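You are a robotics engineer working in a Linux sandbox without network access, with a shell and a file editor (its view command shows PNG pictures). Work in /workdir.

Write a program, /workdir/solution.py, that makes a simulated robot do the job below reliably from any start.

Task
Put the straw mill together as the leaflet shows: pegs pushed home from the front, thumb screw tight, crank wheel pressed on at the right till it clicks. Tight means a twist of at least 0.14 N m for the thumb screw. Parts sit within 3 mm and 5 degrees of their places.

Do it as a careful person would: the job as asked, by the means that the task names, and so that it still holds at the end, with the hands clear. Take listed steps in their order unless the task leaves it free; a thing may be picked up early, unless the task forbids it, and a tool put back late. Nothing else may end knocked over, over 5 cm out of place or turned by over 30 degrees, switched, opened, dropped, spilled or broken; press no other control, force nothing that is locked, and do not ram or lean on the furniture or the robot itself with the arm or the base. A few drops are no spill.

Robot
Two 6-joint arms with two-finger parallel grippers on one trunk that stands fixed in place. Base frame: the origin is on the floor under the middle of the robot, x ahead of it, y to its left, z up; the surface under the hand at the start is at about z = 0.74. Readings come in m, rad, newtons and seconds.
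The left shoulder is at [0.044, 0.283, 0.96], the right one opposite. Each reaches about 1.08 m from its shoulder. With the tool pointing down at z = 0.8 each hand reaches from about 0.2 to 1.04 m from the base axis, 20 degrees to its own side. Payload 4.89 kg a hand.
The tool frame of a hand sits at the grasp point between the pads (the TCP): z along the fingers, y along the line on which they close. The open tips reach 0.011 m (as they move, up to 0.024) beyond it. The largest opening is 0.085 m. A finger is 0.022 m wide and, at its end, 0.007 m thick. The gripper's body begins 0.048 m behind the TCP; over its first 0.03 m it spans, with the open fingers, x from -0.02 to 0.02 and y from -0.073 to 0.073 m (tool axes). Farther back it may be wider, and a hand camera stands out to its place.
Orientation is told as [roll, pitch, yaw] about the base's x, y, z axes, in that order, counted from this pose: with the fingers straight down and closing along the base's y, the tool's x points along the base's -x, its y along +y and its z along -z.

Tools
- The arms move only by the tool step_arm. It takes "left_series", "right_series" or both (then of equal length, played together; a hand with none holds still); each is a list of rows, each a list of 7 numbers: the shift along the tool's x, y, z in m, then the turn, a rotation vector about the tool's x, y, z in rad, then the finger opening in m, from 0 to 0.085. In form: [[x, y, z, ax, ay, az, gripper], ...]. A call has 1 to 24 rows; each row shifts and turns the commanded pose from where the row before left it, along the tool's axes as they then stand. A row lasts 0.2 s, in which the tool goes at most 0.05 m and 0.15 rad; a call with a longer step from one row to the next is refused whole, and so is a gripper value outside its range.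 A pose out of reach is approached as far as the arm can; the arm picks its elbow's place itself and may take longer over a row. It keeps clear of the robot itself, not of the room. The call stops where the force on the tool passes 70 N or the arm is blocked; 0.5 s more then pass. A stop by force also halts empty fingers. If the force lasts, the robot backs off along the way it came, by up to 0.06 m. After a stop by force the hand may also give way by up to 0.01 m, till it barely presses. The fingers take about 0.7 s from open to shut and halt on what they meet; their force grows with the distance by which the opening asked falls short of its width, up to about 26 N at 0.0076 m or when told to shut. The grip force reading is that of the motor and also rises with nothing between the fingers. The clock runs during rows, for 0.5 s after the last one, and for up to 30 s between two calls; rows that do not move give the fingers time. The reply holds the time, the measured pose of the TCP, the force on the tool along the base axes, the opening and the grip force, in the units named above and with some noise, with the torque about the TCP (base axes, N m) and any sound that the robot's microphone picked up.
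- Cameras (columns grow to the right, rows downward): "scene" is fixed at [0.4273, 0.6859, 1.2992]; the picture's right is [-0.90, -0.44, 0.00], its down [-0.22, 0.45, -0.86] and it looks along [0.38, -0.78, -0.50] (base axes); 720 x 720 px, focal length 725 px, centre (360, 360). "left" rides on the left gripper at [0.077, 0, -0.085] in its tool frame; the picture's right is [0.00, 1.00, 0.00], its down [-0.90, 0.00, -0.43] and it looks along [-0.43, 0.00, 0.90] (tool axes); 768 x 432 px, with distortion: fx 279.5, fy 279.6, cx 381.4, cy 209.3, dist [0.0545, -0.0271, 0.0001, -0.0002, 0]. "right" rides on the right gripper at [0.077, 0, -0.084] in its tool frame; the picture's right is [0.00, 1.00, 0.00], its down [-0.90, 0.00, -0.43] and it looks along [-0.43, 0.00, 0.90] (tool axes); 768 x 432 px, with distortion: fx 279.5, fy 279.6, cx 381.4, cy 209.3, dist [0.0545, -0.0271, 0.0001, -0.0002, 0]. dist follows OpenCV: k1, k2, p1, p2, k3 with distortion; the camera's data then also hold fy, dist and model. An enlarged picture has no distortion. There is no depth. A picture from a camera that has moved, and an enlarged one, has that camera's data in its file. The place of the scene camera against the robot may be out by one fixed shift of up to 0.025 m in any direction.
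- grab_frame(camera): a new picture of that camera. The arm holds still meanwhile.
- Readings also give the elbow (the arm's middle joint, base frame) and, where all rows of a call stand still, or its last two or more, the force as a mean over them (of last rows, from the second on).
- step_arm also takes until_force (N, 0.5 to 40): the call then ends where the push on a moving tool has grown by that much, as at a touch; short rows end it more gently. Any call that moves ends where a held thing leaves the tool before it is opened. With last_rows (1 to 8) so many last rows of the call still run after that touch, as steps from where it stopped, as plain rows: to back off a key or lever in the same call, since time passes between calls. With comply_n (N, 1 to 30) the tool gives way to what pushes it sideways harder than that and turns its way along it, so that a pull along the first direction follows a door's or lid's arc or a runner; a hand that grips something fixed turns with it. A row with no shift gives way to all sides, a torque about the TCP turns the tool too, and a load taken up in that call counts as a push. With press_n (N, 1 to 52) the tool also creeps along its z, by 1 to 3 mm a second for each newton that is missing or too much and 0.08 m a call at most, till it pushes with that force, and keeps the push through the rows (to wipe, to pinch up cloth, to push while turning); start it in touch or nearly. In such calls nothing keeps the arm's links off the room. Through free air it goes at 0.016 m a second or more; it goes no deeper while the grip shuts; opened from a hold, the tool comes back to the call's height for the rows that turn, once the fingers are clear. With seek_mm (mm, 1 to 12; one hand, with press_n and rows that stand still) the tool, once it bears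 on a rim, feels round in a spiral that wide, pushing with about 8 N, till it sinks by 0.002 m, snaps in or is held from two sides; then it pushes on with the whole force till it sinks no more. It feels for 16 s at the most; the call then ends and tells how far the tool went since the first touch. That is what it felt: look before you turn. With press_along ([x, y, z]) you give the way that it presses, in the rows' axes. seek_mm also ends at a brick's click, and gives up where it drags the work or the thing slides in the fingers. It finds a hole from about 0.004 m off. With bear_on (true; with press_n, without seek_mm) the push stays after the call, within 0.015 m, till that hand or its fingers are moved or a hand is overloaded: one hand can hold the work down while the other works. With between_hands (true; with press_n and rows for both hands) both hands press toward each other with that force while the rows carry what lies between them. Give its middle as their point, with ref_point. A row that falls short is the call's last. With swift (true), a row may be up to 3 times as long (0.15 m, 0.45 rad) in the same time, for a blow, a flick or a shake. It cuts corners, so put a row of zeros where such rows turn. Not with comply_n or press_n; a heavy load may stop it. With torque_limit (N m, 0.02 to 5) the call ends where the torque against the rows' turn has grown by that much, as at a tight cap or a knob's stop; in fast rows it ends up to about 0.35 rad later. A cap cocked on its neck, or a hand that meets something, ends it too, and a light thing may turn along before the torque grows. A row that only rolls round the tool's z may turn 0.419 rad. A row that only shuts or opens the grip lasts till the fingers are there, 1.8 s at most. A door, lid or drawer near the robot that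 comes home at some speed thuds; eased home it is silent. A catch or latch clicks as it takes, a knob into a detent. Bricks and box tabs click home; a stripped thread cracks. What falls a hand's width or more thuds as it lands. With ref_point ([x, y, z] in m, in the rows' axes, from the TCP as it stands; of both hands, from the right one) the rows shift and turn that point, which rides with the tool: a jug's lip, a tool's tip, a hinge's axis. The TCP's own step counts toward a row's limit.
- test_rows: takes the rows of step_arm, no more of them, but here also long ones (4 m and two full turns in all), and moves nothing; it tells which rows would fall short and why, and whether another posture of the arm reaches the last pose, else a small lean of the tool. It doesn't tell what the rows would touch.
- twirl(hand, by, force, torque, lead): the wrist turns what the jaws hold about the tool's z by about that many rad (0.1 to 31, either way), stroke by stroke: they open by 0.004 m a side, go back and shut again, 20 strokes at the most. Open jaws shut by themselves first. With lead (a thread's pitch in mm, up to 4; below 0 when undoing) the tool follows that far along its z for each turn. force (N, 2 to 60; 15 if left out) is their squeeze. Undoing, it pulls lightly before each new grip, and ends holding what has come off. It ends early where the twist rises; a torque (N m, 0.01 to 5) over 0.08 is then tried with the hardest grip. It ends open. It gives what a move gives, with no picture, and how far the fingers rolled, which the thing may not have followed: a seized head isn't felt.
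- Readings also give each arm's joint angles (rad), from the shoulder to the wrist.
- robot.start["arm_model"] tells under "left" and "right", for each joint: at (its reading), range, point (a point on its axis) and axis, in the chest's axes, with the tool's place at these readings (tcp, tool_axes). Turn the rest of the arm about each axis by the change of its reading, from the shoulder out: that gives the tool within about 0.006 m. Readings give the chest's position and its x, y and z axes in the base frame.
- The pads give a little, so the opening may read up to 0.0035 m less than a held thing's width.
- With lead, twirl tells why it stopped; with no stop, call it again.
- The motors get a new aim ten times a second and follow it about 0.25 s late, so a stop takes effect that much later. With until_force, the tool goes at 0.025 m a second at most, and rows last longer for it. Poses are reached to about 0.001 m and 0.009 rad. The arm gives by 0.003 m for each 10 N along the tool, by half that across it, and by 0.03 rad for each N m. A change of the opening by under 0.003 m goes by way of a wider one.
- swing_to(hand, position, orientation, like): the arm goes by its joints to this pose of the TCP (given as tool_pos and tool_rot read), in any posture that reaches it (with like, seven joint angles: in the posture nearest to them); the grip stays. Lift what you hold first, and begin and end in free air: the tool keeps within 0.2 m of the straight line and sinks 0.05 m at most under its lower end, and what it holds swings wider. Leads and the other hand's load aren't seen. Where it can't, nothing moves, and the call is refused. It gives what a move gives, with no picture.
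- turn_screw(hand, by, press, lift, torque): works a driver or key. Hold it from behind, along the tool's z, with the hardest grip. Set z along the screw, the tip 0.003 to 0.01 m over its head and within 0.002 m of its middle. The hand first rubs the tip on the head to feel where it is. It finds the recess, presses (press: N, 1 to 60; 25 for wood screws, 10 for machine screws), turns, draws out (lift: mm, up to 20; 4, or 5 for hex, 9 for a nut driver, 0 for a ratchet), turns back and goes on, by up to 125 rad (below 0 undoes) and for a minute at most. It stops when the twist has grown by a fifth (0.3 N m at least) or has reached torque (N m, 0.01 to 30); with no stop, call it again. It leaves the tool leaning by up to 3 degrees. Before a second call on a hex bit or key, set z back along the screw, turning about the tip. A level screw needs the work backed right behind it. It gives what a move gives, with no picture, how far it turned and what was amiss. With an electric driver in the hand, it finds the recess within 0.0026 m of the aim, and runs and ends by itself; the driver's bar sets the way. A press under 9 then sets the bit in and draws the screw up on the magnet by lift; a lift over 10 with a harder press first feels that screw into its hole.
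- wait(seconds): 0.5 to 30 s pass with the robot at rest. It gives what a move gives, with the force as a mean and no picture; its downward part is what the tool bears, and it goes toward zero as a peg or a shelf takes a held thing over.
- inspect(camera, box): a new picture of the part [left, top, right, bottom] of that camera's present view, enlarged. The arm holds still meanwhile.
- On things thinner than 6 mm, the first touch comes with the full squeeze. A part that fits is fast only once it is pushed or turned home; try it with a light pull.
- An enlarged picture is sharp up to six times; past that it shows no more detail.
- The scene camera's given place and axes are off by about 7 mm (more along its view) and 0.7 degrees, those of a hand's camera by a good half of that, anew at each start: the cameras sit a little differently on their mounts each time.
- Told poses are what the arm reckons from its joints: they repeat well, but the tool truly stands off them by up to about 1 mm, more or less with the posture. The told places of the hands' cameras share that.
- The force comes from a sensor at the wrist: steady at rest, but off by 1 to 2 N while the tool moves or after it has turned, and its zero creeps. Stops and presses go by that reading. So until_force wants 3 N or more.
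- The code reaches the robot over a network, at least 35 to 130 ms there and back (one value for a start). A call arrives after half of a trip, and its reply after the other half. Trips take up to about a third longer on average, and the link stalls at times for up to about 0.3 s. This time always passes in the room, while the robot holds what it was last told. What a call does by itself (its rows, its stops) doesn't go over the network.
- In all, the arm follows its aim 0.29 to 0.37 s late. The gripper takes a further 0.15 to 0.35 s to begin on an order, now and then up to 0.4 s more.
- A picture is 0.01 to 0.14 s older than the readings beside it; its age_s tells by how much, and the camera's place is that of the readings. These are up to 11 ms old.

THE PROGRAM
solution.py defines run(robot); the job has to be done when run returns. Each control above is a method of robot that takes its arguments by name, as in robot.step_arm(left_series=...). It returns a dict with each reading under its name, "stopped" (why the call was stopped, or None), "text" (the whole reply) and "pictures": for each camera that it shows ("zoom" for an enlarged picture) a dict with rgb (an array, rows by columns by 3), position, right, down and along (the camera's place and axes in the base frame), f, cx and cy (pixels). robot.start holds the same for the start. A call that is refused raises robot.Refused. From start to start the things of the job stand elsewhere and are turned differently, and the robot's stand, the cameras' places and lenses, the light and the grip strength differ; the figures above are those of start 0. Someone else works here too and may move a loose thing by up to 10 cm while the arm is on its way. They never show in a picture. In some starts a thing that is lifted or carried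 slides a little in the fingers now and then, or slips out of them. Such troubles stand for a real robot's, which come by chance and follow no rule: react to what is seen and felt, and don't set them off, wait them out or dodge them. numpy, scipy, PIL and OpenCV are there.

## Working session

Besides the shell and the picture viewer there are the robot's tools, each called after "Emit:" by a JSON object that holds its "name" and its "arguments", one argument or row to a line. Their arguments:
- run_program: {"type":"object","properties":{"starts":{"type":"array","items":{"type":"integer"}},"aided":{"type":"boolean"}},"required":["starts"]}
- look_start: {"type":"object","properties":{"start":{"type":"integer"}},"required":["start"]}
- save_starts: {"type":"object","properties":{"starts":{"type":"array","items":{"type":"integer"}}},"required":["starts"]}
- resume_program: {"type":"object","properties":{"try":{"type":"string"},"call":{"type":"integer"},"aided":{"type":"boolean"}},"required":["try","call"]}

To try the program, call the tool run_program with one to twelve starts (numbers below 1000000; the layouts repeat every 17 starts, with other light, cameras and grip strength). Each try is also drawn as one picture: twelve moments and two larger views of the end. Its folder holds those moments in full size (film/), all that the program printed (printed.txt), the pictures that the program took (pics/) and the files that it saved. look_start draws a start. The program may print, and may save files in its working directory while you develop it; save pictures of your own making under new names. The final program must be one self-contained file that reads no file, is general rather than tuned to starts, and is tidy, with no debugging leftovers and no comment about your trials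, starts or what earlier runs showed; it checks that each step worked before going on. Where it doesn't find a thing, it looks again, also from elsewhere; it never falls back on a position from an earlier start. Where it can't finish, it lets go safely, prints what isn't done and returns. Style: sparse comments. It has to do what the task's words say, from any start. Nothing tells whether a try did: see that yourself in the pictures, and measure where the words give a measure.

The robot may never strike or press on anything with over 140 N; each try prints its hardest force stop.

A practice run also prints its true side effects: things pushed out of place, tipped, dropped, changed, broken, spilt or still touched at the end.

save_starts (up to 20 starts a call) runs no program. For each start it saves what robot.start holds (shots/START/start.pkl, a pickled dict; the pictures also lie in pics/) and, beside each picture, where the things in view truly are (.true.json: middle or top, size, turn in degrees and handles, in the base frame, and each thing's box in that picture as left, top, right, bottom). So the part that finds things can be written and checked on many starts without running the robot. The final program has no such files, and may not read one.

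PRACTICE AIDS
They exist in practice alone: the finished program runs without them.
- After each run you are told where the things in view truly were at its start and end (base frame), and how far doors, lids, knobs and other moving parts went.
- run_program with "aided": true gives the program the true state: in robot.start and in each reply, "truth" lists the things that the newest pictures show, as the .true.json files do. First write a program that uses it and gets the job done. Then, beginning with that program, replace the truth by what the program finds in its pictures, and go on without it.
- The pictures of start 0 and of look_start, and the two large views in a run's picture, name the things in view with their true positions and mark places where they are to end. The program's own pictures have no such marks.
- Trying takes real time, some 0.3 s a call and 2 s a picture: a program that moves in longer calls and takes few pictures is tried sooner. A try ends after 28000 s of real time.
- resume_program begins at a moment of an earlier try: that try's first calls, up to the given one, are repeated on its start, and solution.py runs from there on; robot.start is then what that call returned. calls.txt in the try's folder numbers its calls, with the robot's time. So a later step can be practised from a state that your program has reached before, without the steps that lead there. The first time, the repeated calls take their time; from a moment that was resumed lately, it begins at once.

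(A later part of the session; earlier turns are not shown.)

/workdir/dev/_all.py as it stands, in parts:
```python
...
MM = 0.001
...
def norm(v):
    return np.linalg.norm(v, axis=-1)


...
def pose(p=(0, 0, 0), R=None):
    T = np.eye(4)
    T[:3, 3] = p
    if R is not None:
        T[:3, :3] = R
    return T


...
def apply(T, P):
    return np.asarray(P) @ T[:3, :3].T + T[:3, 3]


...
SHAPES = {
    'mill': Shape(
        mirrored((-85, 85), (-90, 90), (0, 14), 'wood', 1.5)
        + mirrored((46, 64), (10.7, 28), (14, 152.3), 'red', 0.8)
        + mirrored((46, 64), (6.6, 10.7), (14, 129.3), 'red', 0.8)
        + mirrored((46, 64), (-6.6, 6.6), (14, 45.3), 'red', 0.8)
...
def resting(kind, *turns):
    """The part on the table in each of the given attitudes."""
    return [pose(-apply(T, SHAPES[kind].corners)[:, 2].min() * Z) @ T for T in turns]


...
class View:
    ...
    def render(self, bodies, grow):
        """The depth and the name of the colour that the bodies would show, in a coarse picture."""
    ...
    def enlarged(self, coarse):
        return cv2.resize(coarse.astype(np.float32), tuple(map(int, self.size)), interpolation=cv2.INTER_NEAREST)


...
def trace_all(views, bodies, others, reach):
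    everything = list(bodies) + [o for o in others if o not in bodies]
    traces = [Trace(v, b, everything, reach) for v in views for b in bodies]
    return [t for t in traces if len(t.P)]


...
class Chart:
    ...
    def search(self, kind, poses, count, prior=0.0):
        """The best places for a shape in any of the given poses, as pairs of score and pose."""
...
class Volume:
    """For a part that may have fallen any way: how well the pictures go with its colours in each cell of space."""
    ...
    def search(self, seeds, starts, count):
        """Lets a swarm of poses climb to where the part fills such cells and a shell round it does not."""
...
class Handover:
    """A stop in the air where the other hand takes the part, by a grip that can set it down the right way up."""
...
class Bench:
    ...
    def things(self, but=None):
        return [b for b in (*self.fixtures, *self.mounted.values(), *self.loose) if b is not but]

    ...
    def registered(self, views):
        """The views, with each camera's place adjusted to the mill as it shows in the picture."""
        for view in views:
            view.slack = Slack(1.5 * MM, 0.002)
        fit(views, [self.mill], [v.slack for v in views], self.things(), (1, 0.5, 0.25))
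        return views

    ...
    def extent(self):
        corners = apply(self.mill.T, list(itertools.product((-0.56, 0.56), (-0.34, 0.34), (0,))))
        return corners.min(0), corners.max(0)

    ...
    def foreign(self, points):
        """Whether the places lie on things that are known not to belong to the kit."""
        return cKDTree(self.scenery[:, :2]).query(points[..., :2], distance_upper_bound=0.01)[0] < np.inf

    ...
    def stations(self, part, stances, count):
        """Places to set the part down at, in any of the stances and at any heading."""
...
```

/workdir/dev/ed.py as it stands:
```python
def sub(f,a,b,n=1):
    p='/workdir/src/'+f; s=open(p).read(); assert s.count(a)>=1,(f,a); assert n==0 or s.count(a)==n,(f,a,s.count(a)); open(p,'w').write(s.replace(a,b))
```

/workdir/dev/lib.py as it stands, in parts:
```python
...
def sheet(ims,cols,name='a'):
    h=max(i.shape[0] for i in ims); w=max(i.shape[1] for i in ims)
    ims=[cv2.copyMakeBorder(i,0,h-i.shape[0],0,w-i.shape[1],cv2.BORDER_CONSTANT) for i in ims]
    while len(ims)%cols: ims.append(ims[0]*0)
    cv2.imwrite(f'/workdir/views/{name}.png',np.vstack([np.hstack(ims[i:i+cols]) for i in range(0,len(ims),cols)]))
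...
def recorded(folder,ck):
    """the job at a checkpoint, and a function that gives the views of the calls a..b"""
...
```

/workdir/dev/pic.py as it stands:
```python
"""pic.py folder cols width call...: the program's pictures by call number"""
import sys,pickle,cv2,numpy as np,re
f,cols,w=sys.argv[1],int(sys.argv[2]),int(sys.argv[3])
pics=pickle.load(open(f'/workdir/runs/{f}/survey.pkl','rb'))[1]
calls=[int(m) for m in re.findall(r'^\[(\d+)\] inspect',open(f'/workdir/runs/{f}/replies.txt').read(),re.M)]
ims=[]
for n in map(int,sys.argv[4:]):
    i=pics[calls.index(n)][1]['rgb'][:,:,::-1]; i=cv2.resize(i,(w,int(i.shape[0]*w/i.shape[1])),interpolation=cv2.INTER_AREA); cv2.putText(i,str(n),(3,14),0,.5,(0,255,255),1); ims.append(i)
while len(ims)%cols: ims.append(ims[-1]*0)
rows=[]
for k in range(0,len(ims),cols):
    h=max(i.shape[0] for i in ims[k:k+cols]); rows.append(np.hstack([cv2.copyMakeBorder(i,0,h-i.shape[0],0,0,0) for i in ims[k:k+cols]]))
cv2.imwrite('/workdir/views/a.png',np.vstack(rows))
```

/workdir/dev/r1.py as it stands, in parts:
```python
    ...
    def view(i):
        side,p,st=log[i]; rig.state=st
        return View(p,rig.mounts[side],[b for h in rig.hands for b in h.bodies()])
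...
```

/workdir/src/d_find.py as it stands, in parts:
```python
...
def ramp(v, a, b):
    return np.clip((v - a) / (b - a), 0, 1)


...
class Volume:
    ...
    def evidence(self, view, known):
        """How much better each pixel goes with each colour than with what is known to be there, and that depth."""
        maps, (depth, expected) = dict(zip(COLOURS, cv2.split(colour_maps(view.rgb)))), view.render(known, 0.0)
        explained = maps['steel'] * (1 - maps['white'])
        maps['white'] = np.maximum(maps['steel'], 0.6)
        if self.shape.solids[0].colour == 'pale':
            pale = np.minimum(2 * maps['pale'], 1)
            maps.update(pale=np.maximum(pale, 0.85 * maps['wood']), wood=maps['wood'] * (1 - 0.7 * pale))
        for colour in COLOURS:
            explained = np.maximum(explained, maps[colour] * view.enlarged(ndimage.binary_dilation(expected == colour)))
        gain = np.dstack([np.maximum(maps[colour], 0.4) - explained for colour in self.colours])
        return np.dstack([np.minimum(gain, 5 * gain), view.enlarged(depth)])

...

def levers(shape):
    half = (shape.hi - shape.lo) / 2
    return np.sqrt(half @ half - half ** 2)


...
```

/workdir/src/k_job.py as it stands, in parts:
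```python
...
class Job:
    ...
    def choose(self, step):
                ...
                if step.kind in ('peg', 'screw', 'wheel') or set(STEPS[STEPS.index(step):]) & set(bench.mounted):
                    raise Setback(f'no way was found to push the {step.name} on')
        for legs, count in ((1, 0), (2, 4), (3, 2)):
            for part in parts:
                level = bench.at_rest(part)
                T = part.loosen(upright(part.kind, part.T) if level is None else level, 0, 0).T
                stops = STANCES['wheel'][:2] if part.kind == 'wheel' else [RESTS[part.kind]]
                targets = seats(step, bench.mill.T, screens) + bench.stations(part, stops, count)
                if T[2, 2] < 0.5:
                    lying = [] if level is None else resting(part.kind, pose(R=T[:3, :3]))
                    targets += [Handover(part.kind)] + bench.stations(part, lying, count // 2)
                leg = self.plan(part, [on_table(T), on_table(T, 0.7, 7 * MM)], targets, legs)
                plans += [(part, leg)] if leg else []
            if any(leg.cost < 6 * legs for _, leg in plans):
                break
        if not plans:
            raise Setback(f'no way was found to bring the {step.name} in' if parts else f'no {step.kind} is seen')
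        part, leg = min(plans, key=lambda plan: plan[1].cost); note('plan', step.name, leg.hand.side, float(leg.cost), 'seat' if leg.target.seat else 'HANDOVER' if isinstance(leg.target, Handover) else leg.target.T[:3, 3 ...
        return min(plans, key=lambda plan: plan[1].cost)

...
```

View /workdir/views/a.png

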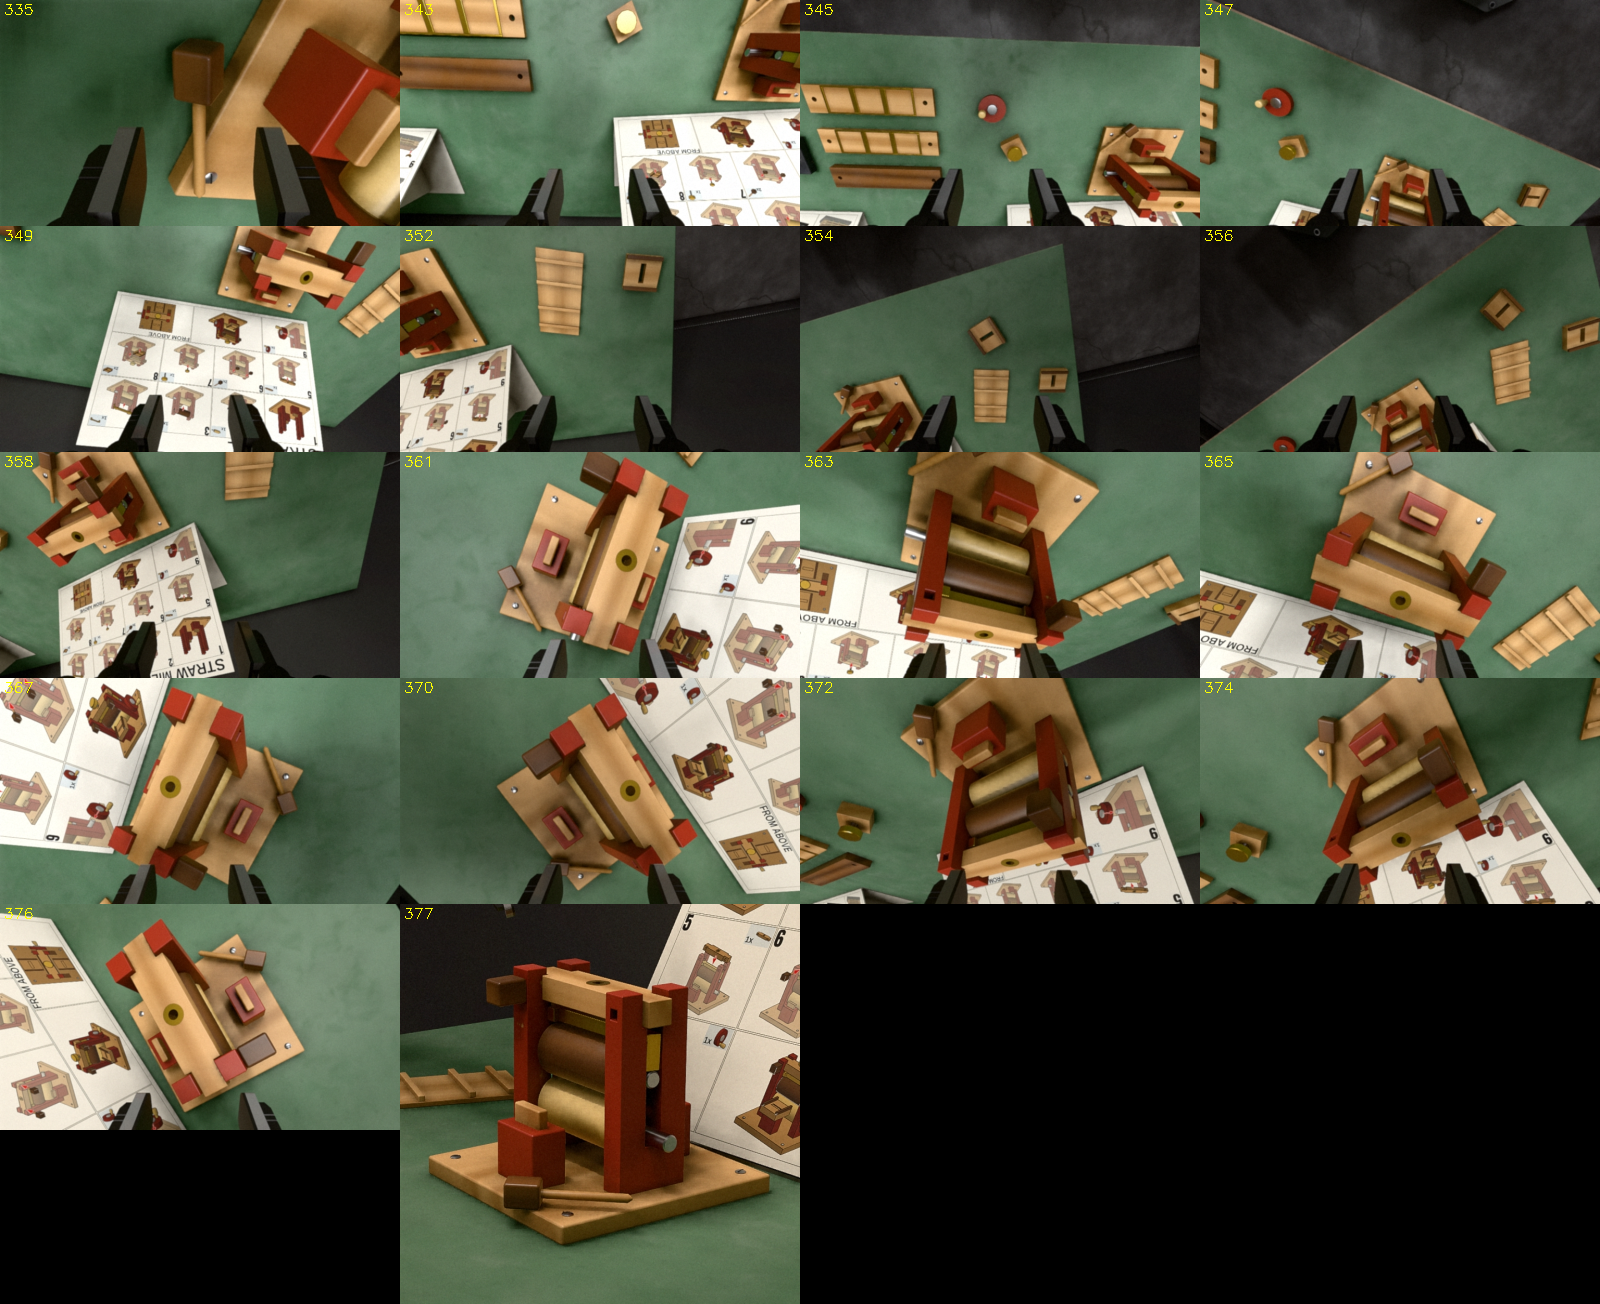

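```bash
cd /workdir/dev && cat > d8.py <<'E'
from lib import *
job,V=recorded('036_start70',341); b=job.bench
views=V(343,358); close=V(361,377); b.registered(close); allv=[*views,*close]
print([x.kind for x in b.loose],[x.kind for x in job.rig.lost])
t0=time.time()
vol=Volume(allv,*b.extent(),b.things(),SHAPES['peg']); print(vol.colours,time.time()-t0)
L=vol.likely[~b.foreign(vol.likely)]; tr=np.array([.772,-.141,.763])
print(len(L),(norm(L-tr)<.045).sum())
for s,T in vol.search(L,[],20): print(round(s,2),apply(T,SHAPES['peg'].middle)*1000,T[:3,1])
print(time.time()-t0)
c=((tr-vol.origin)/vol.CELL).astype(int)
np.set_printoptions(precision=1,linewidth=250,threshold=100000)
for k in range(2):
    print((vol.field[c[0]-14:c[0]+14,c[1]-14:c[1]+14,c[2],k].astype(float)*10).round().astype(int))
E
OMP_NUM_THREADS=1 python d8.py; cat d2.py; tail -5 d2a.txt d2b.txt
```

```text
['wheel', 'guide', 'guide', 'screw'] []
['dark', 'wood'] 12.019684553146362
5151 164
0.41 [ 890.95 -527.24  772.37] [-0.67  0.34  0.65]
0.4 [ 867.44 -542.59  782.11] [-0.24 -0.18  0.95]
0.4 [ 869.53 -524.29  782.14] [-0.29  0.38  0.88]
0.39 [ 868.86 -522.36  781.03] [-0.2   0.41  0.89]
0.38 [ 867.95 -536.93  782.19] [-0.28  0.05  0.96]
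0.35 [ 905.38 -568.66  761.61] [-0.18 -0.93  0.32]
0.34 [ 822.36 -104.03  763.94] [-0.48 -0.88  0.01]
0.33 [ 821.81 -104.64  766.1 ] [-0.46 -0.88  0.13]
0.32 [ 842.41 -104.78  760.98] [ 0.25 -0.97 -0.04]
0.32 [832.97 -45.65 761.79] [-0.11  0.99 -0.04]
0.32 [ 834.01 -104.86  764.83] [-0.02 -1.    0.07]
0.3 [ 856.67 -103.31  758.93] [ 0.73 -0.67 -0.15]
0.3 [880.23 -47.49 794.99] [-0.14 -0.13  0.98]
0.3 [836.26 -41.95 762.5 ] [-0.05  1.    0.01]
0.29 [878.1  -50.66 795.41] [-0.2  -0.17  0.96]
0.29 [870.25 -21.34 761.39] [-0.58  0.81 -0.08]
0.29 [887.77 -46.83 795.15] [-0.05 -0.04  1.  ]
0.29 [904.51 -58.07 759.41] [ 0.65 -0.75 -0.13]
0.29 [ 871.48 -138.89  779.48] [-0.48 -0.72  0.5 ]
0.28 [ 877.68 -115.19  795.94] [-0.11  0.36  0.93]
17.09354877471924
[[-10 -10 -10 -10 -10 -10 -10 -10 -10 -10 -10 -10 -10 -10 -10 -10 -10 -10 -10 -10 -10 -10 -10 -10 -10 -10 -10 -10]
 [-10 -10 -10 -10 -10 -10 -10 -10 -10 -10 -10 -10 -10 -10 -10 -10 -10 -10 -10 -10 -10 -10 -10 -10 -10 -10 -10 -10]
 [-10 -10 -10 -10 -10 -10 -10 -10 -10 -10 -10 -10 -10 -10 -10 -10 -10 -10 -10 -10 -10 -10 -10 -10 -10 -10 -10 -10]
 [-10 -10 -10 -10 -10 -10 -10 -10 -10 -10 -10 -10 -10 -10 -10 -10 -10 -10 -10 -10 -10 -10  -2 -10 -10 -10 -10 -10]
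 [-10 -10 -10 -10 -10 -10 -10 -10 -10 -10 -10 -10 -10 -10 -10 -10 -10 -10 -10 -10   0   2   2   3 -10 -10 -10 -10]
 [-10 -10 -10 -10 -10 -10 -10 -10 -10 -10 -10 -10 -10 -10 -10 -10 -10 -10 -10  -2   1   0   0  -1   0  -4 -10 -10]
 [-10 -10 -10 -10 -10 -10 -10 -10 -10 -10 -10 -10 -10 -10 -10 -10 -10 -10   0   1  -2  -2  -2  -1   0   3 -10 -10]
 [-10 -10 -10 -10 -10 -10 -10 -10 -10 -10 -10 -10 -10 -10 -10 -10 -10  -3  -2  -2  -2  -4  -3  -2   2   6   0 -10]
 [-10 -10 -10 -10 -10 -10 -10 -10 -10 -10 -10 -10 -10 -10 -10 -10  -9  -2  -3  -2  -2  -3  -3   0   5   6   1  -7]
 [-10 -10 -10 -10 -10 -10 -10 -10 -10 -10 -10 -10 -10 -10 -10 -10 -10   0   1  -2  -2  -2   1   5   6   6  -1 -10]
 [-10 -10 -10 -10 -10 -10 -10 -10 -10 -10 -10 -10 -10 -10 -10 -10 -10  -2   2   2   0   2   5   7   6   2  -8 -10]
 [-10 -10 -10 -10 -10 -10 -10 -10 -10 -10 -10 -10 -10 -10 -10 -10 -10 -10  -5   2   5   5   7   6   4  -6 -10 -10]
 [-10 -10 -10 -10 -10 -10 -10 -10 -10 -10 -10 -10 -10 -10 -10 -10 -10 -10  -2   3   5   7   6   4  -5 -10 -10 -10]
 [-10 -10 -10 -10 -10 -10 -10 -10 -10 -10 -10 -10 -10 -10 -10 -10 -10  -8  -1   0  -1  -3  -3  -7 -10 -10 -10 -10]
 [-10 -10 -10 -10 -10 -10 -10 -10 -10 -10 -10 -10 -10 -10 -10 -10 -10  -4  -3  -6 -10 -10 -10 -10 -10 -10 -10 -10]
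 [-10 -10 -10 -10 -10 -10 -10 -10 -10 -10 -10 -10 -10 -10 -10 -10  -4  -4  -8 -10 -10 -10 -10 -10 -10 -10 -10  -2]
 [-10 -10 -10 -10 -10 -10 -10 -10 -10 -10 -10 -10 -10 -10 -10  -4  -3  -7 -10 -10 -10 -10 -10 -10 -10 -10  -7   4]
 [-10 -10 -10 -10 -10 -10 -10 -10 -10 -10 -10 -10 -10 -10  -4  -3  -6 -10 -10 -10 -10 -10 -10 -10 -10 -10  -3   5]
 [-10 -10 -10 -10 -10 -10 -10 -10 -10 -10 -10 -10 -10  -5  -4  -7 -10 -10 -10 -10 -10 -10 -10 -10 -10  -8   1   5]
 [-10 -10 -10 -10 -10 -10 -10 -10 -10 -10 -10 -10  -5  -5  -7 -10 -10 -10 -10 -10 -10 -10 -10 -10 -10  -6   2   5]
 [-10 -10 -10 -10 -10 -10 -10 -10 -10 -10 -10  -5  -6  -9 -10 -10 -10 -10 -10 -10 -10 -10 -10 -10 -10  -3   3   5]
 [-10 -10 -10 -10 -10 -10 -10 -10 -10 -10  -5  -7 -10 -10 -10 -10 -10 -10 -10 -10 -10 -10 -10 -10 -10  -3   4   4]
 [-10 -10 -10 -10 -10 -10 -10 -10 -10  -6  -8 -10 -10 -10 -10 -10 -10 -10 -10 -10 -10 -10 -10 -10 -10  -2   2   5]
 [-10 -10 -10 -10 -10 -10  -1 -10  -8 -10 -10 -10 -10 -10 -10 -10 -10 -10 -10 -10 -10 -10 -10 -10 -10  -3  -1   3]
 [-10 -10 -10 -10 -10   0  -8  -8 -10 -10 -10 -10 -10 -10 -10 -10 -10 -10 -10 -10 -10 -10 -10 -10 -10  -6  -3   1]
 [-10 -10 -10 -10 -10  -2  -3 -10 -10 -10 -10 -10 -10 -10 -10 -10 -10 -10 -10 -10 -10 -10 -10 -10 -10  -9  -5  -1]
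 [-10 -10 -10 -10 -10 -10 -10 -10 -10 -10 -10 -10 -10 -10 -10 -10 -10 -10 -10 -10 -10 -10 -10 -10 -10 -10  -9  -7]
 [-10 -10 -10 -10 -10 -10 -10 -10 -10 -10 -10 -10 -10 -10 -10 -10 -10 -10 -10 -10 -10 -10 -10 -10 -10 -10 -10 -10]]
[[-10 -10 -10 -10 -10 -10 -10 -10 -10 -10 -10 -10 -10 -10 -10 -10 -10 -10 -10 -10 -10 -10 -10 -10 -10 -10 -10 -10]
 [-10 -10 -10 -10 -10 -10 -10 -10 -10 -10 -10 -10 -10 -10 -10 -10 -10 -10 -10 -10 -10 -10 -10 -10 -10 -10 -10 -10]
 [-10 -10 -10 -10 -10 -10 -10 -10 -10 -10 -10 -10 -10 -10 -10 -10 -10 -10 -10 -10 -10 -10 -10 -10 -10 -10 -10 -10]
 [-10 -10 -10 -10 -10 -10 -10 -10 -10 -10 -10 -10 -10 -10 -10 -10 -10 -10 -10 -10 -10 -10  -1 -10 -10 -10 -10 -10]
 [-10 -10 -10 -10 -10 -10 -10 -10 -10 -10 -10 -10 -10 -10 -10 -10 -10 -10 -10 -10   1   0  -1   0 -10 -10 -10 -10]
 [-10 -10 -10 -10 -10 -10 -10 -10 -10 -10 -10 -10 -10 -10 -10 -10 -10 -10 -10   1   1  -2  -4  -4   0  -5 -10 -10]
 [-10 -10 -10 -10 -10 -10 -10 -10 -10 -10 -10 -10 -10 -10 -10 -10 -10 -10   2   2  -2  -3  -3  -4  -3  -1 -10 -10]
 [-10 -10 -10 -10 -10 -10 -10 -10 -10 -10 -10 -10 -10 -10 -10 -10 -10  -1   0  -2  -3  -4  -4  -6  -3   2  -1 -10]
 [-10 -10 -10 -10 -10 -10 -10 -10 -10  -3   0   0   0   0   0   0   0   1  -3  -4  -4  -5  -5  -4   0   2   1   0]
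 [-10 -10 -10 -10 -10 -10 -10 -10 -10  -2   0   0   0   0   0   0   0   1   0  -4  -4  -5  -3  -1   2   2   1   0]
 [-10 -10 -10 -10 -10 -10 -10 -10 -10  -2   0   0   0   0   0   0   0   0   0  -1  -4  -3  -1   3   2   1   0   0]
 [-10 -10 -10 -10 -10 -10 -10 -10 -10  -1   0   0   0  -1   0   0   0   0   0   1   0  -1   3   2   2   0   0   0]
 [-10 -10 -10 -10 -10 -10 -10 -10 -10  -2   0   0  -1  -1  -1   0   0   0   1   2   2   2   2   1   1   0   0   1]
 [-10 -10 -10 -10 -10 -10 -10 -10 -10  -1   0  -4  -3  -2   0   0   0   0   2   2   1   0   0   0   1   0   1   1]
 [-10 -10 -10 -10 -10 -10 -10 -10 -10  -2   0   0   0   0   0   0   0   2   1   0   0   0   0   0   0   0   1   1]
 [-10 -10 -10 -10 -10 -10 -10 -10 -10  -1   0   0   0   0   0   0   1   1   0   0   0   0   0   0   0   0   1   2]
 [-10 -10 -10 -10 -10 -10 -10 -10 -10  -2   0   0   0   0   0   1   1   0   0   0   0   0   0   0   0   0   1   2]
 [-10 -10 -10 -10 -10 -10 -10 -10 -10  -2   0   0   0   0   1   1   0   0   0   0   0   0   0   0  -1   0   1   1]
 [-10 -10 -10 -10 -10 -10 -10 -10 -10  -2   0   0   0   1   1   0   0   0   0   0   0   0   0   0   0   0   1   0]
 [-10 -10 -10 -10 -10 -10 -10 -10 -10   0   0   0   1   1   0   0   0   0   0   0   0   0   0   0   0   0   1   2]
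 [-10 -10 -10 -10 -10 -10 -10 -10  -3   0   0   1   1   0   0   0   0   0   0   0   0   0   0   0   0   1   1   1]
 [-10 -10 -10 -10 -10 -10 -10 -10   0   0   1   0   0   0   0   0   0   0   0   0   0   0   0   0   0   0   1  -1]
 [-10 -10 -10 -10 -10 -10 -10   2   0   0   0   0   0   0   0   0   0   0   0   0   0   0   0   0   0   1   1   2]
 [-10 -10 -10 -10 -10 -10   6   2   1  -1   0   0   0   0   0   0   0   0   0   0   0   0   0   0   0   0   1   1]
 [-10 -10 -10 -10 -10   5   5   2  -3  -2   0   0   0   0   0   0   0   0   0   0   0   0   0   0   0   0   0   1]
 [-10 -10 -10 -10 -10   5   4 -10 -10  -2   0   0   0   0  -1   0   0   0   0   0   0   0   0   0   0   0   0   0]
 [-10 -10 -10 -10 -10 -10 -10 -10 -10  -2   0   0  -1   0   0   0   0   0   0   0   0   0   0   0   0   0   0   0]
 [-10 -10 -10 -10 -10 -10 -10 -10 -10  -2   0   0   0   0   0   0   0   1   1   0   0   0   0   0   0   0   0   0]]
from lib import *
import lib
lib.note=lambda *a:None
for name,kind,held,job,wide,close,scene,tr in drops(sys.argv[1]):
    if len(sys.argv)>2 and name not in sys.argv[2]: continue
    b=job.bench; t=time.time(); miss=b.find(wide,[kind],b.registered(close)); x=b.loose[-1]
    txt=''
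    if not miss:
        b.map_table(wide)
        b.loose=[p for p in b.loose if p is x or p.kind!=kind]
        try:
            part,leg=job.choose([s for s in job.undone() if s.kind==kind][0]); txt=f"{leg.hand.side} {leg.cost:.1f} {'seat' if leg.target.seat else 'hand' if isinstance(leg.target,Handover) else 'table'}"
        except Setback as e: txt='NO PLAN'
    print(name,kind,[q['tilt'] for q in tr],f'{time.time()-t:.0f}s',miss or f"err {min([norm(x.middle-q['centre']) for q in tr],default=9)*1000:.0f} @{np.degrees(np.arccos(x.T[2,2]*.99999)):.0f}",apply(inv(b.mill.T),x.middle).round(3)*1000,'rest' if b.at_rest(x) is not None else 'free',txt,flush=True)tail: option used in invalid context -- 5
```

```bash
cd /workdir && cp -r src src_bak_1320 && cd dev && cat ed.py && ls ../runs/*/drops.pkl | wc -l && ls -la ../runs/*/drops.pkl | awk '{print $5,$9}' | tr '\n' ' ' ; cat d2a.txt d2b.txt | cut -c1-140; df -h /workdir | tail -1; free -g
```

```text
def sub(f,a,b,n=1):
    p='/workdir/src/'+f; s=open(p).read(); assert s.count(a)>=1,(f,a); assert n==0 or s.count(a)==n,(f,a,s.count(a)); open(p,'w').write(s.replace(a,b))
11
213112 ../runs/022_start34/drops.pkl 639002 ../runs/022_start35/drops.pkl 5 ../runs/022_start36/drops.pkl 763751 ../runs/022_start37/drops.pkl 208456 ../runs/022_start38/drops.pkl 653585 ../runs/022_start39/drops.pkl 453099 ../runs/022_start40/drops.pkl 699651 ../runs/022_start41/drops.pkl 453048 ../runs/022_start42/drops.pkl 667938 ../runs/022_start44/drops.pkl 623277 ../runs/022_start46/drops.pkl 34a saddle [164] 33s err 1 @163 [-229.  134.   21.] free left 8.0 hand
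35a dark roller [90] 30s err 2 @0 [-114.   58.   20.] rest left 0.4 seat
35b saddle [0] 22s err 1 @1 [-1. -0. 70.] free right 1.3 seat
35c bridge [40] 29s err 1 @140 [  0.   3. 157.] free right 6.0 hand
37a peg [90] 29s err 1 @90 [  59. -116.   42.] free left 6.4 table
37b peg [90, 90] 28s err 1 @90 [ 120. -115.   10.] rest right 3.5 seat
37c screw [180] 31s err 1 @180 [  60. -209.   23.] rest right 4.7 hand
38a saddle [180] 30s err 1 @180 [ -16. -124.   13.] rest right 7.3 hand
39a saddle [72] 25s err 2 @72 [-155. -130.    9.] rest right 4.5 hand
39b bridge [40] 25s err 2 @40 [  3.  -3. 158.] free NO PLAN
39c peg [13] 34s err 2 @14 [-50. -89.  18.] free right 0.7 seat
40a guide [0] 39s err 1 @0 [-65. 176.  11.] rest NO PLAN
40b guide [180, 0] 26s err 1 @180 [  -7. -203.   11.] rest right 5.1 hand
41a dark roller [90] 25s err 1 @7 [ 0. -0. 92.] free right 0.2 seat
41b saddle [72] 28s err 1 @72 [-121. -199.   10.] rest right 4.5 hand
41c bridge [0] 26s err 1 @0 [  4.  -6. 161.] free right 0.5 seat
42a guide [0] 28s err 1427 @178 [ 474. -135.   20.] free right 4.7 hand
42b wheel [16] 33s err 1 @16 [ 111. -100.   27.] free right 4.5 seat
44a dark roller [90] 30s err 2 @20 [-0.  1. 91.] free right 0.2 seat
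44b saddle [72] 26s err 1 @72 [ -94. -161.   10.] rest right 4.5 hand
44c bridge [180] 25s err 1 @180 [136. 106.  10.] rest right 6.4 hand
46a saddle [180] 23s ['saddle'] [-337.  164.   11.] rest 
46b bridge [180] 34s err 1 @180 [146. 158.   9.] rest right 6.4 hand
46c peg [90] 27s err 1 @91 [-58. -89.  16.] free left 0.8 seat
/dev/vda        252G   36G   47G  44% /
               total        used        free      shared  buff/cache   available
Mem:               3           0           2           0           1           3
Swap:              0           0           0
```

```bash
cd /workdir && for s in 68 71; do echo == $s; cat runs/036_start$s/printed.txt | head; grep -n -v "refit\|top " runs/036_start$s/log.txt | tail -32; done; cat dev/p6.py
```

```text
== 68
saddle: dropped for the test
bridge: dropped for the test
left peg: dropped for the test
thumb screw: dropped for the test
thumb screw: tight at 0.46 N m
back guide: dropped for the test
front guide: no way was found to bring the front guide in
front guide: no way was found to bring the front guide in
front guide: no way was found to bring the front guide in
front guide: no way was found to bring the front guide in
163:[441]   stroke 5.47 True 32.10 [0.6 3.3 2.7] [-8. 13. 12.]
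164:[447]   stroke 6.48 True 31.60 [-0.8  2.4  3.5] [-8. -3. 12.]
165:[453]   stroke 7.37 False 31.60 [-1.5  0.9  1.6] [-6. 11. -8.]
166:[458]   twist 0.25 [0.  0.1 0. ]
167:[463]   twist 0.46 [0.5 0.4 0.1]
168:[468]   examine screw 0.95 346 [ -0.5   0.1 124.4] [ 0.2  0.1 -0.5]
169:[468] plan back guide right 5.44 seat 0.00 [-0.  -2.3 32.9] 54.00 0.00
172:[474]   closed 54.00 32.10 [0.3 0.4 0.7] [-0.9  1.  -1.3]
173:[478] DROP guide [ 867.2  -24.2 1003. ]
174:[478] SETBACK dropped for the test
178:[514] found guide 1.17 [1029.6   99.   754.4] True 12.10
179:[514] search 0 []
180:[514] plan back guide right 6.20 seat 0.00 [-0.  -6.2 35.5] 54.00 0.00
183:[521]   closed 54.00 31.80 [-0.1  0.4  1.1] [-0.  -0.7  0.7]
184:[523]   sight guide (0.91 322) [ 0.1 -1.   0.7] [ 1.2 -4.8  9.9]
185:[527]   sight guide (0.00 0) (0.99 48) [ 0.3 -0.  -0.9] [-0.4  3.5  0.3] mill (0.93 37) (0.97 344) [-0.1 -0.2  0.4]
186:[530]   sight guide (0.00 0) (0.98 48) [ 0.4 -0.   0.1] [-0.2  0.4  0.3] mill (0.91 26) (0.96 340) [-0.3 -0.2  0.3]
187:[531]   aim [-0.6  0.  -1.1]
188:[532]   entered 4.52 [-0.7  0.3 -0.6]
189:[533]   in [-0.   0.3 -3.9] [ 0.1  0.1 -0.1] False thudthud
190:[537]   examine guide 0.98 108 [ 0.1 55.9 54.2] [-0.4  0.1 -0.7]
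191:[537] SETBACK no way was found to bring the front guide in
195:[554] search 0 []
196:[554] SETBACK no way was found to bring the front guide in
200:[572] search 0 []
201:[572] SETBACK no way was found to bring the front guide in
205:[590] search 0 []
206:[590] SETBACK no way was found to bring the front guide in
210:[608] search 0 []
211:[608] SETBACK no way was found to bring the front guide in
212:[608] GIVEN UP the front guide could not be put in
213:[609] END ['front guide', 'crank wheel'] 318.89
== 71
bridge: dropped for the test
bridge: no way was found to bring the bridge in
bridge: no way was found to bring the bridge in
bridge: no way was found to bring the bridge in
bridge: no way was found to bring the bridge in
bridge: no way was found to bring the bridge in
the bridge could not be put in
33:[85]   sight dark roller (0.94 239) (0.89 256) [-0.2  0.1  0.7] [-0.  -0.   2.3] mill (0.98 699) (0.97 417) [0.7 0.2 0.7]
34:[88]   sight dark roller (0.93 241) (0.88 255) [0.  0.3 0.3] [-0.  -0.5 -0.3] mill (0.96 661) (0.98 435) [0.6 0.2 0.6]
35:[89]   aim [ 0.8 -0.7 -1.6]
36:[90]   entered 4.15 [ 0.1 -0.3 -2. ]
37:[92]   in [-0.  -0.1 -0.4] [-0.1  0.1  3.3] False 
38:[96]   examine dark roller 1.00 247 [-0.1  0.7 91.3] [1.6 0.1 0.2]
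39:[96] plan saddle right 2.86 seat 0.00 [10.2  0.  44.4] 11.60 0.00
41:[103]   closed 12.00 31.90 [ 0.1 -0.1  0.3] [-0.1 -0.2  0.1]
42:[105]   sight saddle (0.95 140) [-0.2 -0.9 -0.3] [ 0.3  0.3 -1.1]
43:[109]   sight saddle (0.89 139) (0.93 265) [-0.4  1.6 -0.2] [-5.4 -1.9  0.5] mill (0.92 564) (0.98 409) [-0.3 -0.7  0.5]
44:[112]   sight saddle (0.88 149) (0.93 264) [ 0.2 -0.4 -0.1] [-1.2 -0.9 -0.3] mill (0.90 582) (0.98 446) [-0.7 -0.7  0.5]
45:[113]   aim [-0.1 -0.9 -1.4]
46:[114]   entered 3.89 [-0.7 -0.1 -2. ]
47:[115]   in [ 0.1  0.3 -0.4] [ 0.2  0.2 -1.6] True 
48:[119]   examine saddle 0.96 375 [ 0.6 -0.1 97.4] [1.  0.1 0. ]
49:[119] plan bridge right 3.82 seat 0.00 [27.6  0.  27.6] 32.00 0.00
52:[126]   closed 31.90 31.60 [-0.2  0.4  0.7] [-0.3 -0.1 -0.3]
53:[130] DROP bridge [ 905.2 -181.2  998.2]
54:[130] SETBACK dropped for the test
63:[166] found bridge 1.11 [1025.5  -56.8  754.9] True 89.35
64:[166] search 0 []
65:[166] SETBACK no way was found to bring the bridge in
76:[184] search 0 []
77:[184] SETBACK no way was found to bring the bridge in
88:[202] search 0 []
89:[202] SETBACK no way was found to bring the bridge in
100:[220] search 0 []
101:[220] SETBACK no way was found to bring the bridge in
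112:[238] search 0 []
113:[238] SETBACK no way was found to bring the bridge in
114:[238] GIVEN UP the bridge could not be put in
115:[239] END ['bridge', 'left peg', 'right peg', 'thumb screw', 'back guide', 'front guide', 'crank wheel'] 135.49
from lib import *
import lib
S=pickle.load(open(sys.argv[1],'rb')); job=thaw(Fake(None),S); b=job.bench
st=job.undone()[0]; part=[p for p in b.loose if p.kind==st.kind][0]
level=b.at_rest(part); T=part.T if level is None else level; print(st.name,level is not None,T.round(3))
g=grips_of(part.kind); obs=b.obstacles(but=part)
for m in (14,7):
  pl=on_table(T,0,m*MM); print('leans',np.isfinite(pl.leans(g)).sum(),'of',len(g.T))
  P=Planner(job.rig.hands,part,[pl],[],obs)
  print('reach',np.isfinite(P.strain[0]).sum(1))
  for h in (0,1):
    for k in np.argsort(P.strain[0,h]+P.hold):
        if np.isfinite(P.strain[0,h,k]+P.hold[k]+P.cramp[0,0,k]): P.check(0,h,k)
  c=P.strain[0]+P.hold+P.cramp[0]
  print('free',np.isfinite(c).sum(1))
  for h in (0,1):
    for k in np.argsort(c[h])[:6]:
        if np.isfinite(c[h,k]): print(h,c[h,k],g.width[k],g.skew[k],(g.T[k][:3,3]*1000),g.T[k][:3,2],(T@g.T[k])[:3,2])
print(list(b.free_spots(part,6)))
for k in range(3):
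    part,leg=job.choose(st)
    if leg.target.seat or isinstance(leg.target,Handover): break
    part.loosen(leg.target.T,0,0)
```

```bash
cd /workdir/dev && export OMP_NUM_THREADS=1; ls ../runs/036_start68/*.pkl ../runs/036_start71/*.pkl | tr '\n' ' '; (python p6.py ../runs/036_start68/ck554.pkl 2>&1 | tail -30) & (python p6.py ../runs/036_start71/ck184.pkl 2>&1 | tail -30 > /tmp/b.txt); wait; cat /tmp/b.txt; C=$(grep -oE "^\[[0-9]+\] inspect" ../runs/036_start71/replies.txt | tr -dc '0-9\n' | awk '$1>130 && $1<=166' | tr '\n' ' '); echo $C;  C2=$(grep -oE "^\[[0-9]+\] inspect" ../runs/036_start68/replies.txt | tr -dc '0-9\n' | awk '$1>537 && $1<=554' | tr '\n' ' '); echo $C2; python pic.py 036_start68 4 380 $C2; cp ../views/a.png ../views/b.png;  python pic.py 036_start71 4 380 $(echo $C | cut -d' ' -f1,4,5,8,9,12,13,17)
```

```text
../runs/036_start68/ck044.pkl ../runs/036_start68/ck068.pkl ../runs/036_start68/ck092.pkl ../runs/036_start68/ck101.pkl ../runs/036_start68/ck164.pkl ../runs/036_start68/ck187.pkl ../runs/036_start68/ck197.pkl ../runs/036_start68/ck255.pkl ../runs/036_start68/ck264.pkl ../runs/036_start68/ck322.pkl ../runs/036_start68/ck343.pkl ../runs/036_start68/ck352.pkl ../runs/036_start68/ck468.pkl ../runs/036_start68/ck478.pkl ../runs/036_start68/ck537.pkl ../runs/036_start68/ck554.pkl ../runs/036_start68/ck572.pkl ../runs/036_start68/ck590.pkl ../runs/036_start68/ck608.pkl ../runs/036_start68/survey.pkl ../runs/036_start71/ck044.pkl ../runs/036_start71/ck072.pkl ../runs/036_start71/ck096.pkl ../runs/036_start71/ck119.pkl ../runs/036_start71/ck130.pkl ../runs/036_start71/ck166.pkl ../runs/036_start71/ck184.pkl ../runs/036_start71/ck202.pkl ../runs/036_start71/ck220.pkl ../runs/036_start71/ck238.pkl ../runs/036_start71/survey.pkl front guide False [[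 0.06  1.    0.01  1.03]
 [-0.98  0.06 -0.2   0.1 ]
 [-0.2  -0.    0.98  0.74]
 [ 0.    0.    0.    1.  ]]
leans 3098 of 8876
reach [ 0 30]
free [0 3]
1 3.9867113 0.057999999999999996 10.0 [-3.47 -0.97 26.11] [ 0.17  0.58 -0.8 ] [ 0.58  0.03 -0.82]
1 4.85878 0.057999999999999996 10.0 [-3.47 -7.84 24.57] [ 0.17  0.49 -0.85] [ 0.49  0.03 -0.87]
1 6.4302263 0.057999999999999996 10.0 [ -3.47 -29.21  23.68] [ 0.17  0.58 -0.8 ] [ 0.58  0.03 -0.82]
leans 3098 of 8876
reach [ 0 30]
free [0 2]
1 4.2134457 0.057999999999999996 10.0 [-3.47 -0.97 26.11] [ 0.17  0.58 -0.8 ] [ 0.58  0.03 -0.82]
1 5.5246177 0.057999999999999996 10.0 [-3.47 -7.84 24.57] [ 0.17  0.49 -0.85] [ 0.49  0.03 -0.87]
[array([0.68, 0.01, 0.74]), array([0.68, 0.15, 0.74]), array([ 0.68, -0.15,  0.74]), array([0.8 , 0.21, 0.74]), array([1.  , 0.01, 0.74]), array([0.68, 0.29, 0.74])]
Traceback (most recent call last):
  File "/workdir/dev/p6.py", line 21, in <module>
    part,leg=job.choose(st)
             ~~~~~~~~~~^^^^
  File "/workdir/dev/_all.py", line 2002, in choose
    raise Setback(f'no way was found to bring the {step.name} in' if parts else f'no {step.kind} is seen')
lib.Setback: no way was found to bring the front guide in
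bridge True [[ 0.04 -0.   -1.    1.03]
 [ 1.    0.    0.04 -0.06]
 [ 0.   -1.    0.    0.76]
 [ 0.    0.    0.    1.  ]]
leans 512 of 9464
reach [7 0]
free [0 0]
leans 512 of 9464
reach [7 0]
free [0 0]
[array([ 0.73, -0.01,  0.74]), array([0.95, 0.03, 0.74]), array([ 0.73, -0.15,  0.74]), array([0.75, 0.21, 0.74]), array([ 0.71, -0.35,  0.74]), array([ 1.01, -0.29,  0.74])]
Traceback (most recent call last):
  File "/workdir/dev/p6.py", line 21, in <module>
    part,leg=job.choose(st)
             ~~~~~~~~~~^^^^
  File "/workdir/dev/_all.py", line 2002, in choose
    raise Setback(f'no way was found to bring the {step.name} in' if parts else f'no {step.kind} is seen')
lib.Setback: no way was found to bring the bridge in
132 134 136 138 140 142 145 147 150 152 154 156 159 161 163 165 166
539 541 543 545 548 550 552 554
```

View /workdir/views/a.png

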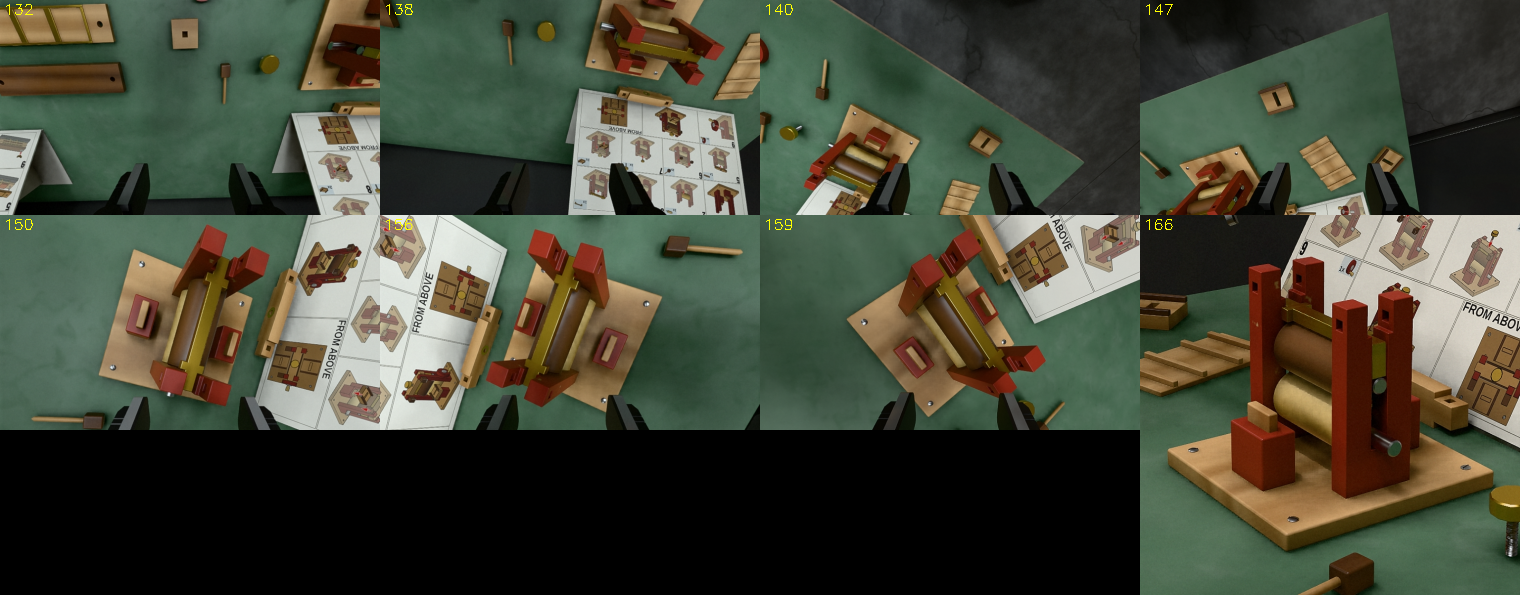

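View /workdir/views/b.png

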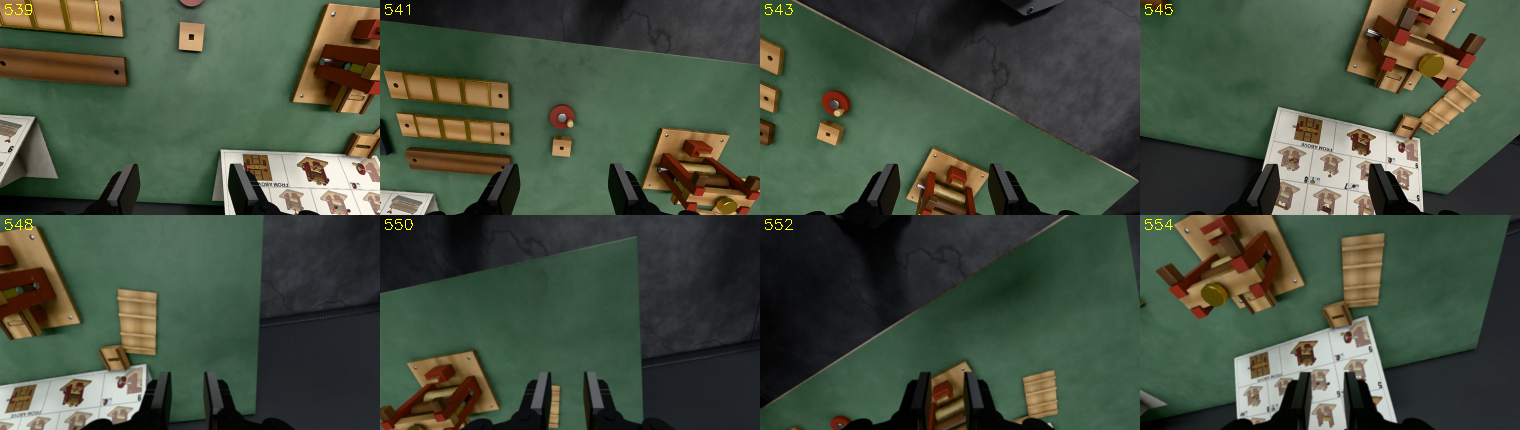

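```bash
cd /workdir/dev && export OMP_NUM_THREADS=1; grep -n "lying = " -B4 -A6 ../src/k_job.py; python - <<'E'
from ed import sub
sub('k_job.py',"""                if T[2, 2] < 0.5:
                    lying = [] if level is None else resting(part.kind, pose(R=T[:3, :3]))
                    targets += [Handover(part.kind)] + bench.stations(part, lying, count // 2)
""","""                toppled = T[2, 2] < 0.5
                targets += [Handover(part.kind)] if toppled else []
                if (legs == 3 and not plans) if level is None else toppled:
                    targets += bench.stations(part, resting(part.kind, pose(R=T[:3, :3])), count // 2)
""")
E
time python p6.py ../runs/036_start68/ck554.pkl 2>&1 | tail -8
```

```text
31-                T = part.loosen(upright(part.kind, part.T) if level is None else level, 0, 0).T
32-                stops = STANCES['wheel'][:2] if part.kind == 'wheel' else [RESTS[part.kind]]
33-                targets = seats(step, bench.mill.T, screens) + bench.stations(part, stops, count)
34-                if T[2, 2] < 0.5:
35:                    lying = [] if level is None else resting(part.kind, pose(R=T[:3, :3]))
36-                    targets += [Handover(part.kind)] + bench.stations(part, lying, count // 2)
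37-                leg = self.plan(part, [on_table(T), on_table(T, 0.7, 7 * MM)], targets, legs)
38-                plans += [(part, leg)] if leg else []
39-            if any(leg.cost < 6 * legs for _, leg in plans):
40-                break
41-        if not plans:
leans 3098 of 8876
reach [ 0 30]
free [0 2]
1 4.2134457 0.057999999999999996 10.0 [-3.47 -0.97 26.11] [ 0.17  0.58 -0.8 ] [ 0.58  0.03 -0.82]
1 5.5246177 0.057999999999999996 10.0 [-3.47 -7.84 24.57] [ 0.17  0.49 -0.85] [ 0.49  0.03 -0.87]
[array([0.68, 0.01, 0.74]), array([0.68, 0.15, 0.74]), array([ 0.68, -0.15,  0.74]), array([0.8 , 0.21, 0.74]), array([1.  , 0.01, 0.74]), array([0.68, 0.29, 0.74])]
plan front guide left 8.57679271697998 [677.81   8.14 745.55] None [-3.47 -0.97 26.11] 57.99999999999999 10.0
plan front guide right 0.8410477638244629 seat 0.0 [ -0.   -13.32  26.63] 54.0 0.0
real	0m6.103s
user	0m5.583s
sys	0m0.512s
```

```bash
cd /workdir/dev && export OMP_NUM_THREADS=1; python - <<'E'
from ed import sub
sub('d_find.py',"""        gain = np.dstack([np.maximum(maps[colour], 0.4) - explained for colour in self.colours])
""","""        explained *= 1 - 0.7 * view.enlarged(expected == 'wood') * strange_edges(view, known)
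        gain = np.dstack([np.maximum(maps[colour], 0.4) - explained for colour in self.colours])
""")
sub('d_find.py',"""def levers(shape):""",'''def strange_edges(view, known):
    """Where the picture has an edge close by that no known thing accounts for: wood on wood shows only so."""
    slope = norm(np.dstack(np.gradient(view.rgb, axis=(0, 1)))) / (norm(view.rgb) + 30)
    size = int(5 * MM * view.f / norm(known[0].T[:3, 3] - view.T[:3, 3])) + 2
    outlines = np.zeros(slope.shape, bool)
    for trace in trace_all([view], known, [], MM):
        outlines[tuple(trace.uv.round().astype(int).T[::-1])] = True
    return ramp(ndimage.maximum_filter(slope * ~ndimage.maximum_filter(outlines, size), size), 0.025, 0.05)


def levers(shape):''')
E
cat > d8.py <<'E'
from lib import *
job,V=recorded('036_start70',341); b=job.bench
views=V(343,358); close=V(361,377); b.registered(close); allv=[*views,*close]
t0=time.time()
vol=Volume(allv,*b.extent(),b.things(),SHAPES['peg']); print(vol.colours,time.time()-t0)
L=vol.likely[~b.foreign(vol.likely)]; tr=np.array([.772,-.141,.763])
print(len(L),(norm(L-tr)<.045).sum())
for s,T in vol.search(L,[],20): print(round(s,2),apply(T,SHAPES['peg'].middle)*1000,T[:3,1])
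print(time.time()-t0)
ims=[]
for v in [views[1],views[2]]+close[:3]+close[5:]:
    m=strange_edges(v,b.things())*v.enlarged(v.render(b.things(),0.)[1]=='wood')
    im=v.rgb[:,:,::-1].copy(); im[...,0]=np.maximum(im[...,0],255*m); ims.append(cv2.resize(im.astype(np.uint8),(500,int(500*im.shape[0]/im.shape[1]))))
sheet(ims,3)
E
python d8.py
```

```text
['dark', 'wood'] 13.46505093574524
10073 1342
0.45 [758.31 -92.28 764.85] [-0.13  0.99  0.06]
0.43 [759.79 -92.01 765.94] [-0.06  0.99  0.13]
0.43 [758.18 -93.21 763.71] [-0.16  0.99 -0.02]
0.43 [757.68 -94.   769.22] [-0.16  0.97  0.19]
0.43 [760.57 -96.1  772.33] [-0.08  0.95  0.3 ]
0.42 [ 889.94 -527.32  776.11] [-0.63  0.35  0.69]
0.41 [ 886.66 -522.92  777.41] [-0.65  0.34  0.68]
0.41 [ 866.98 -524.91  782.96] [-0.21  0.38  0.9 ]
0.4 [842.86 -55.32 765.24] [0.33 0.94 0.1 ]
0.39 [820.81 -55.23 759.08] [-0.35  0.93 -0.11]
0.39 [ 868.34 -523.15  781.08] [-0.23  0.42  0.88]
0.39 [ 887.37 -525.66  768.52] [-0.75  0.42  0.5 ]
0.38 [843.69 -86.92 758.51] [ 0.52  0.85 -0.12]
0.38 [820.45 -55.52 761.85] [-0.37  0.93 -0.01]
0.38 [832.57 -62.13 760.38] [-0.01  0.99 -0.14]
0.38 [809.59 -37.94 792.42] [-0.48  0.12  0.87]
0.36 [ 816.44 -108.43  793.01] [-0.26  0.22  0.94]
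0.36 [ 820.56 -156.19  759.2 ] [-0.96 -0.13 -0.24]
0.36 [907.95 -55.47 759.61] [ 0.74 -0.65 -0.15]
0.35 [878.15 -39.51 794.43] [-0.32 -0.07  0.95]
18.607052326202393
```

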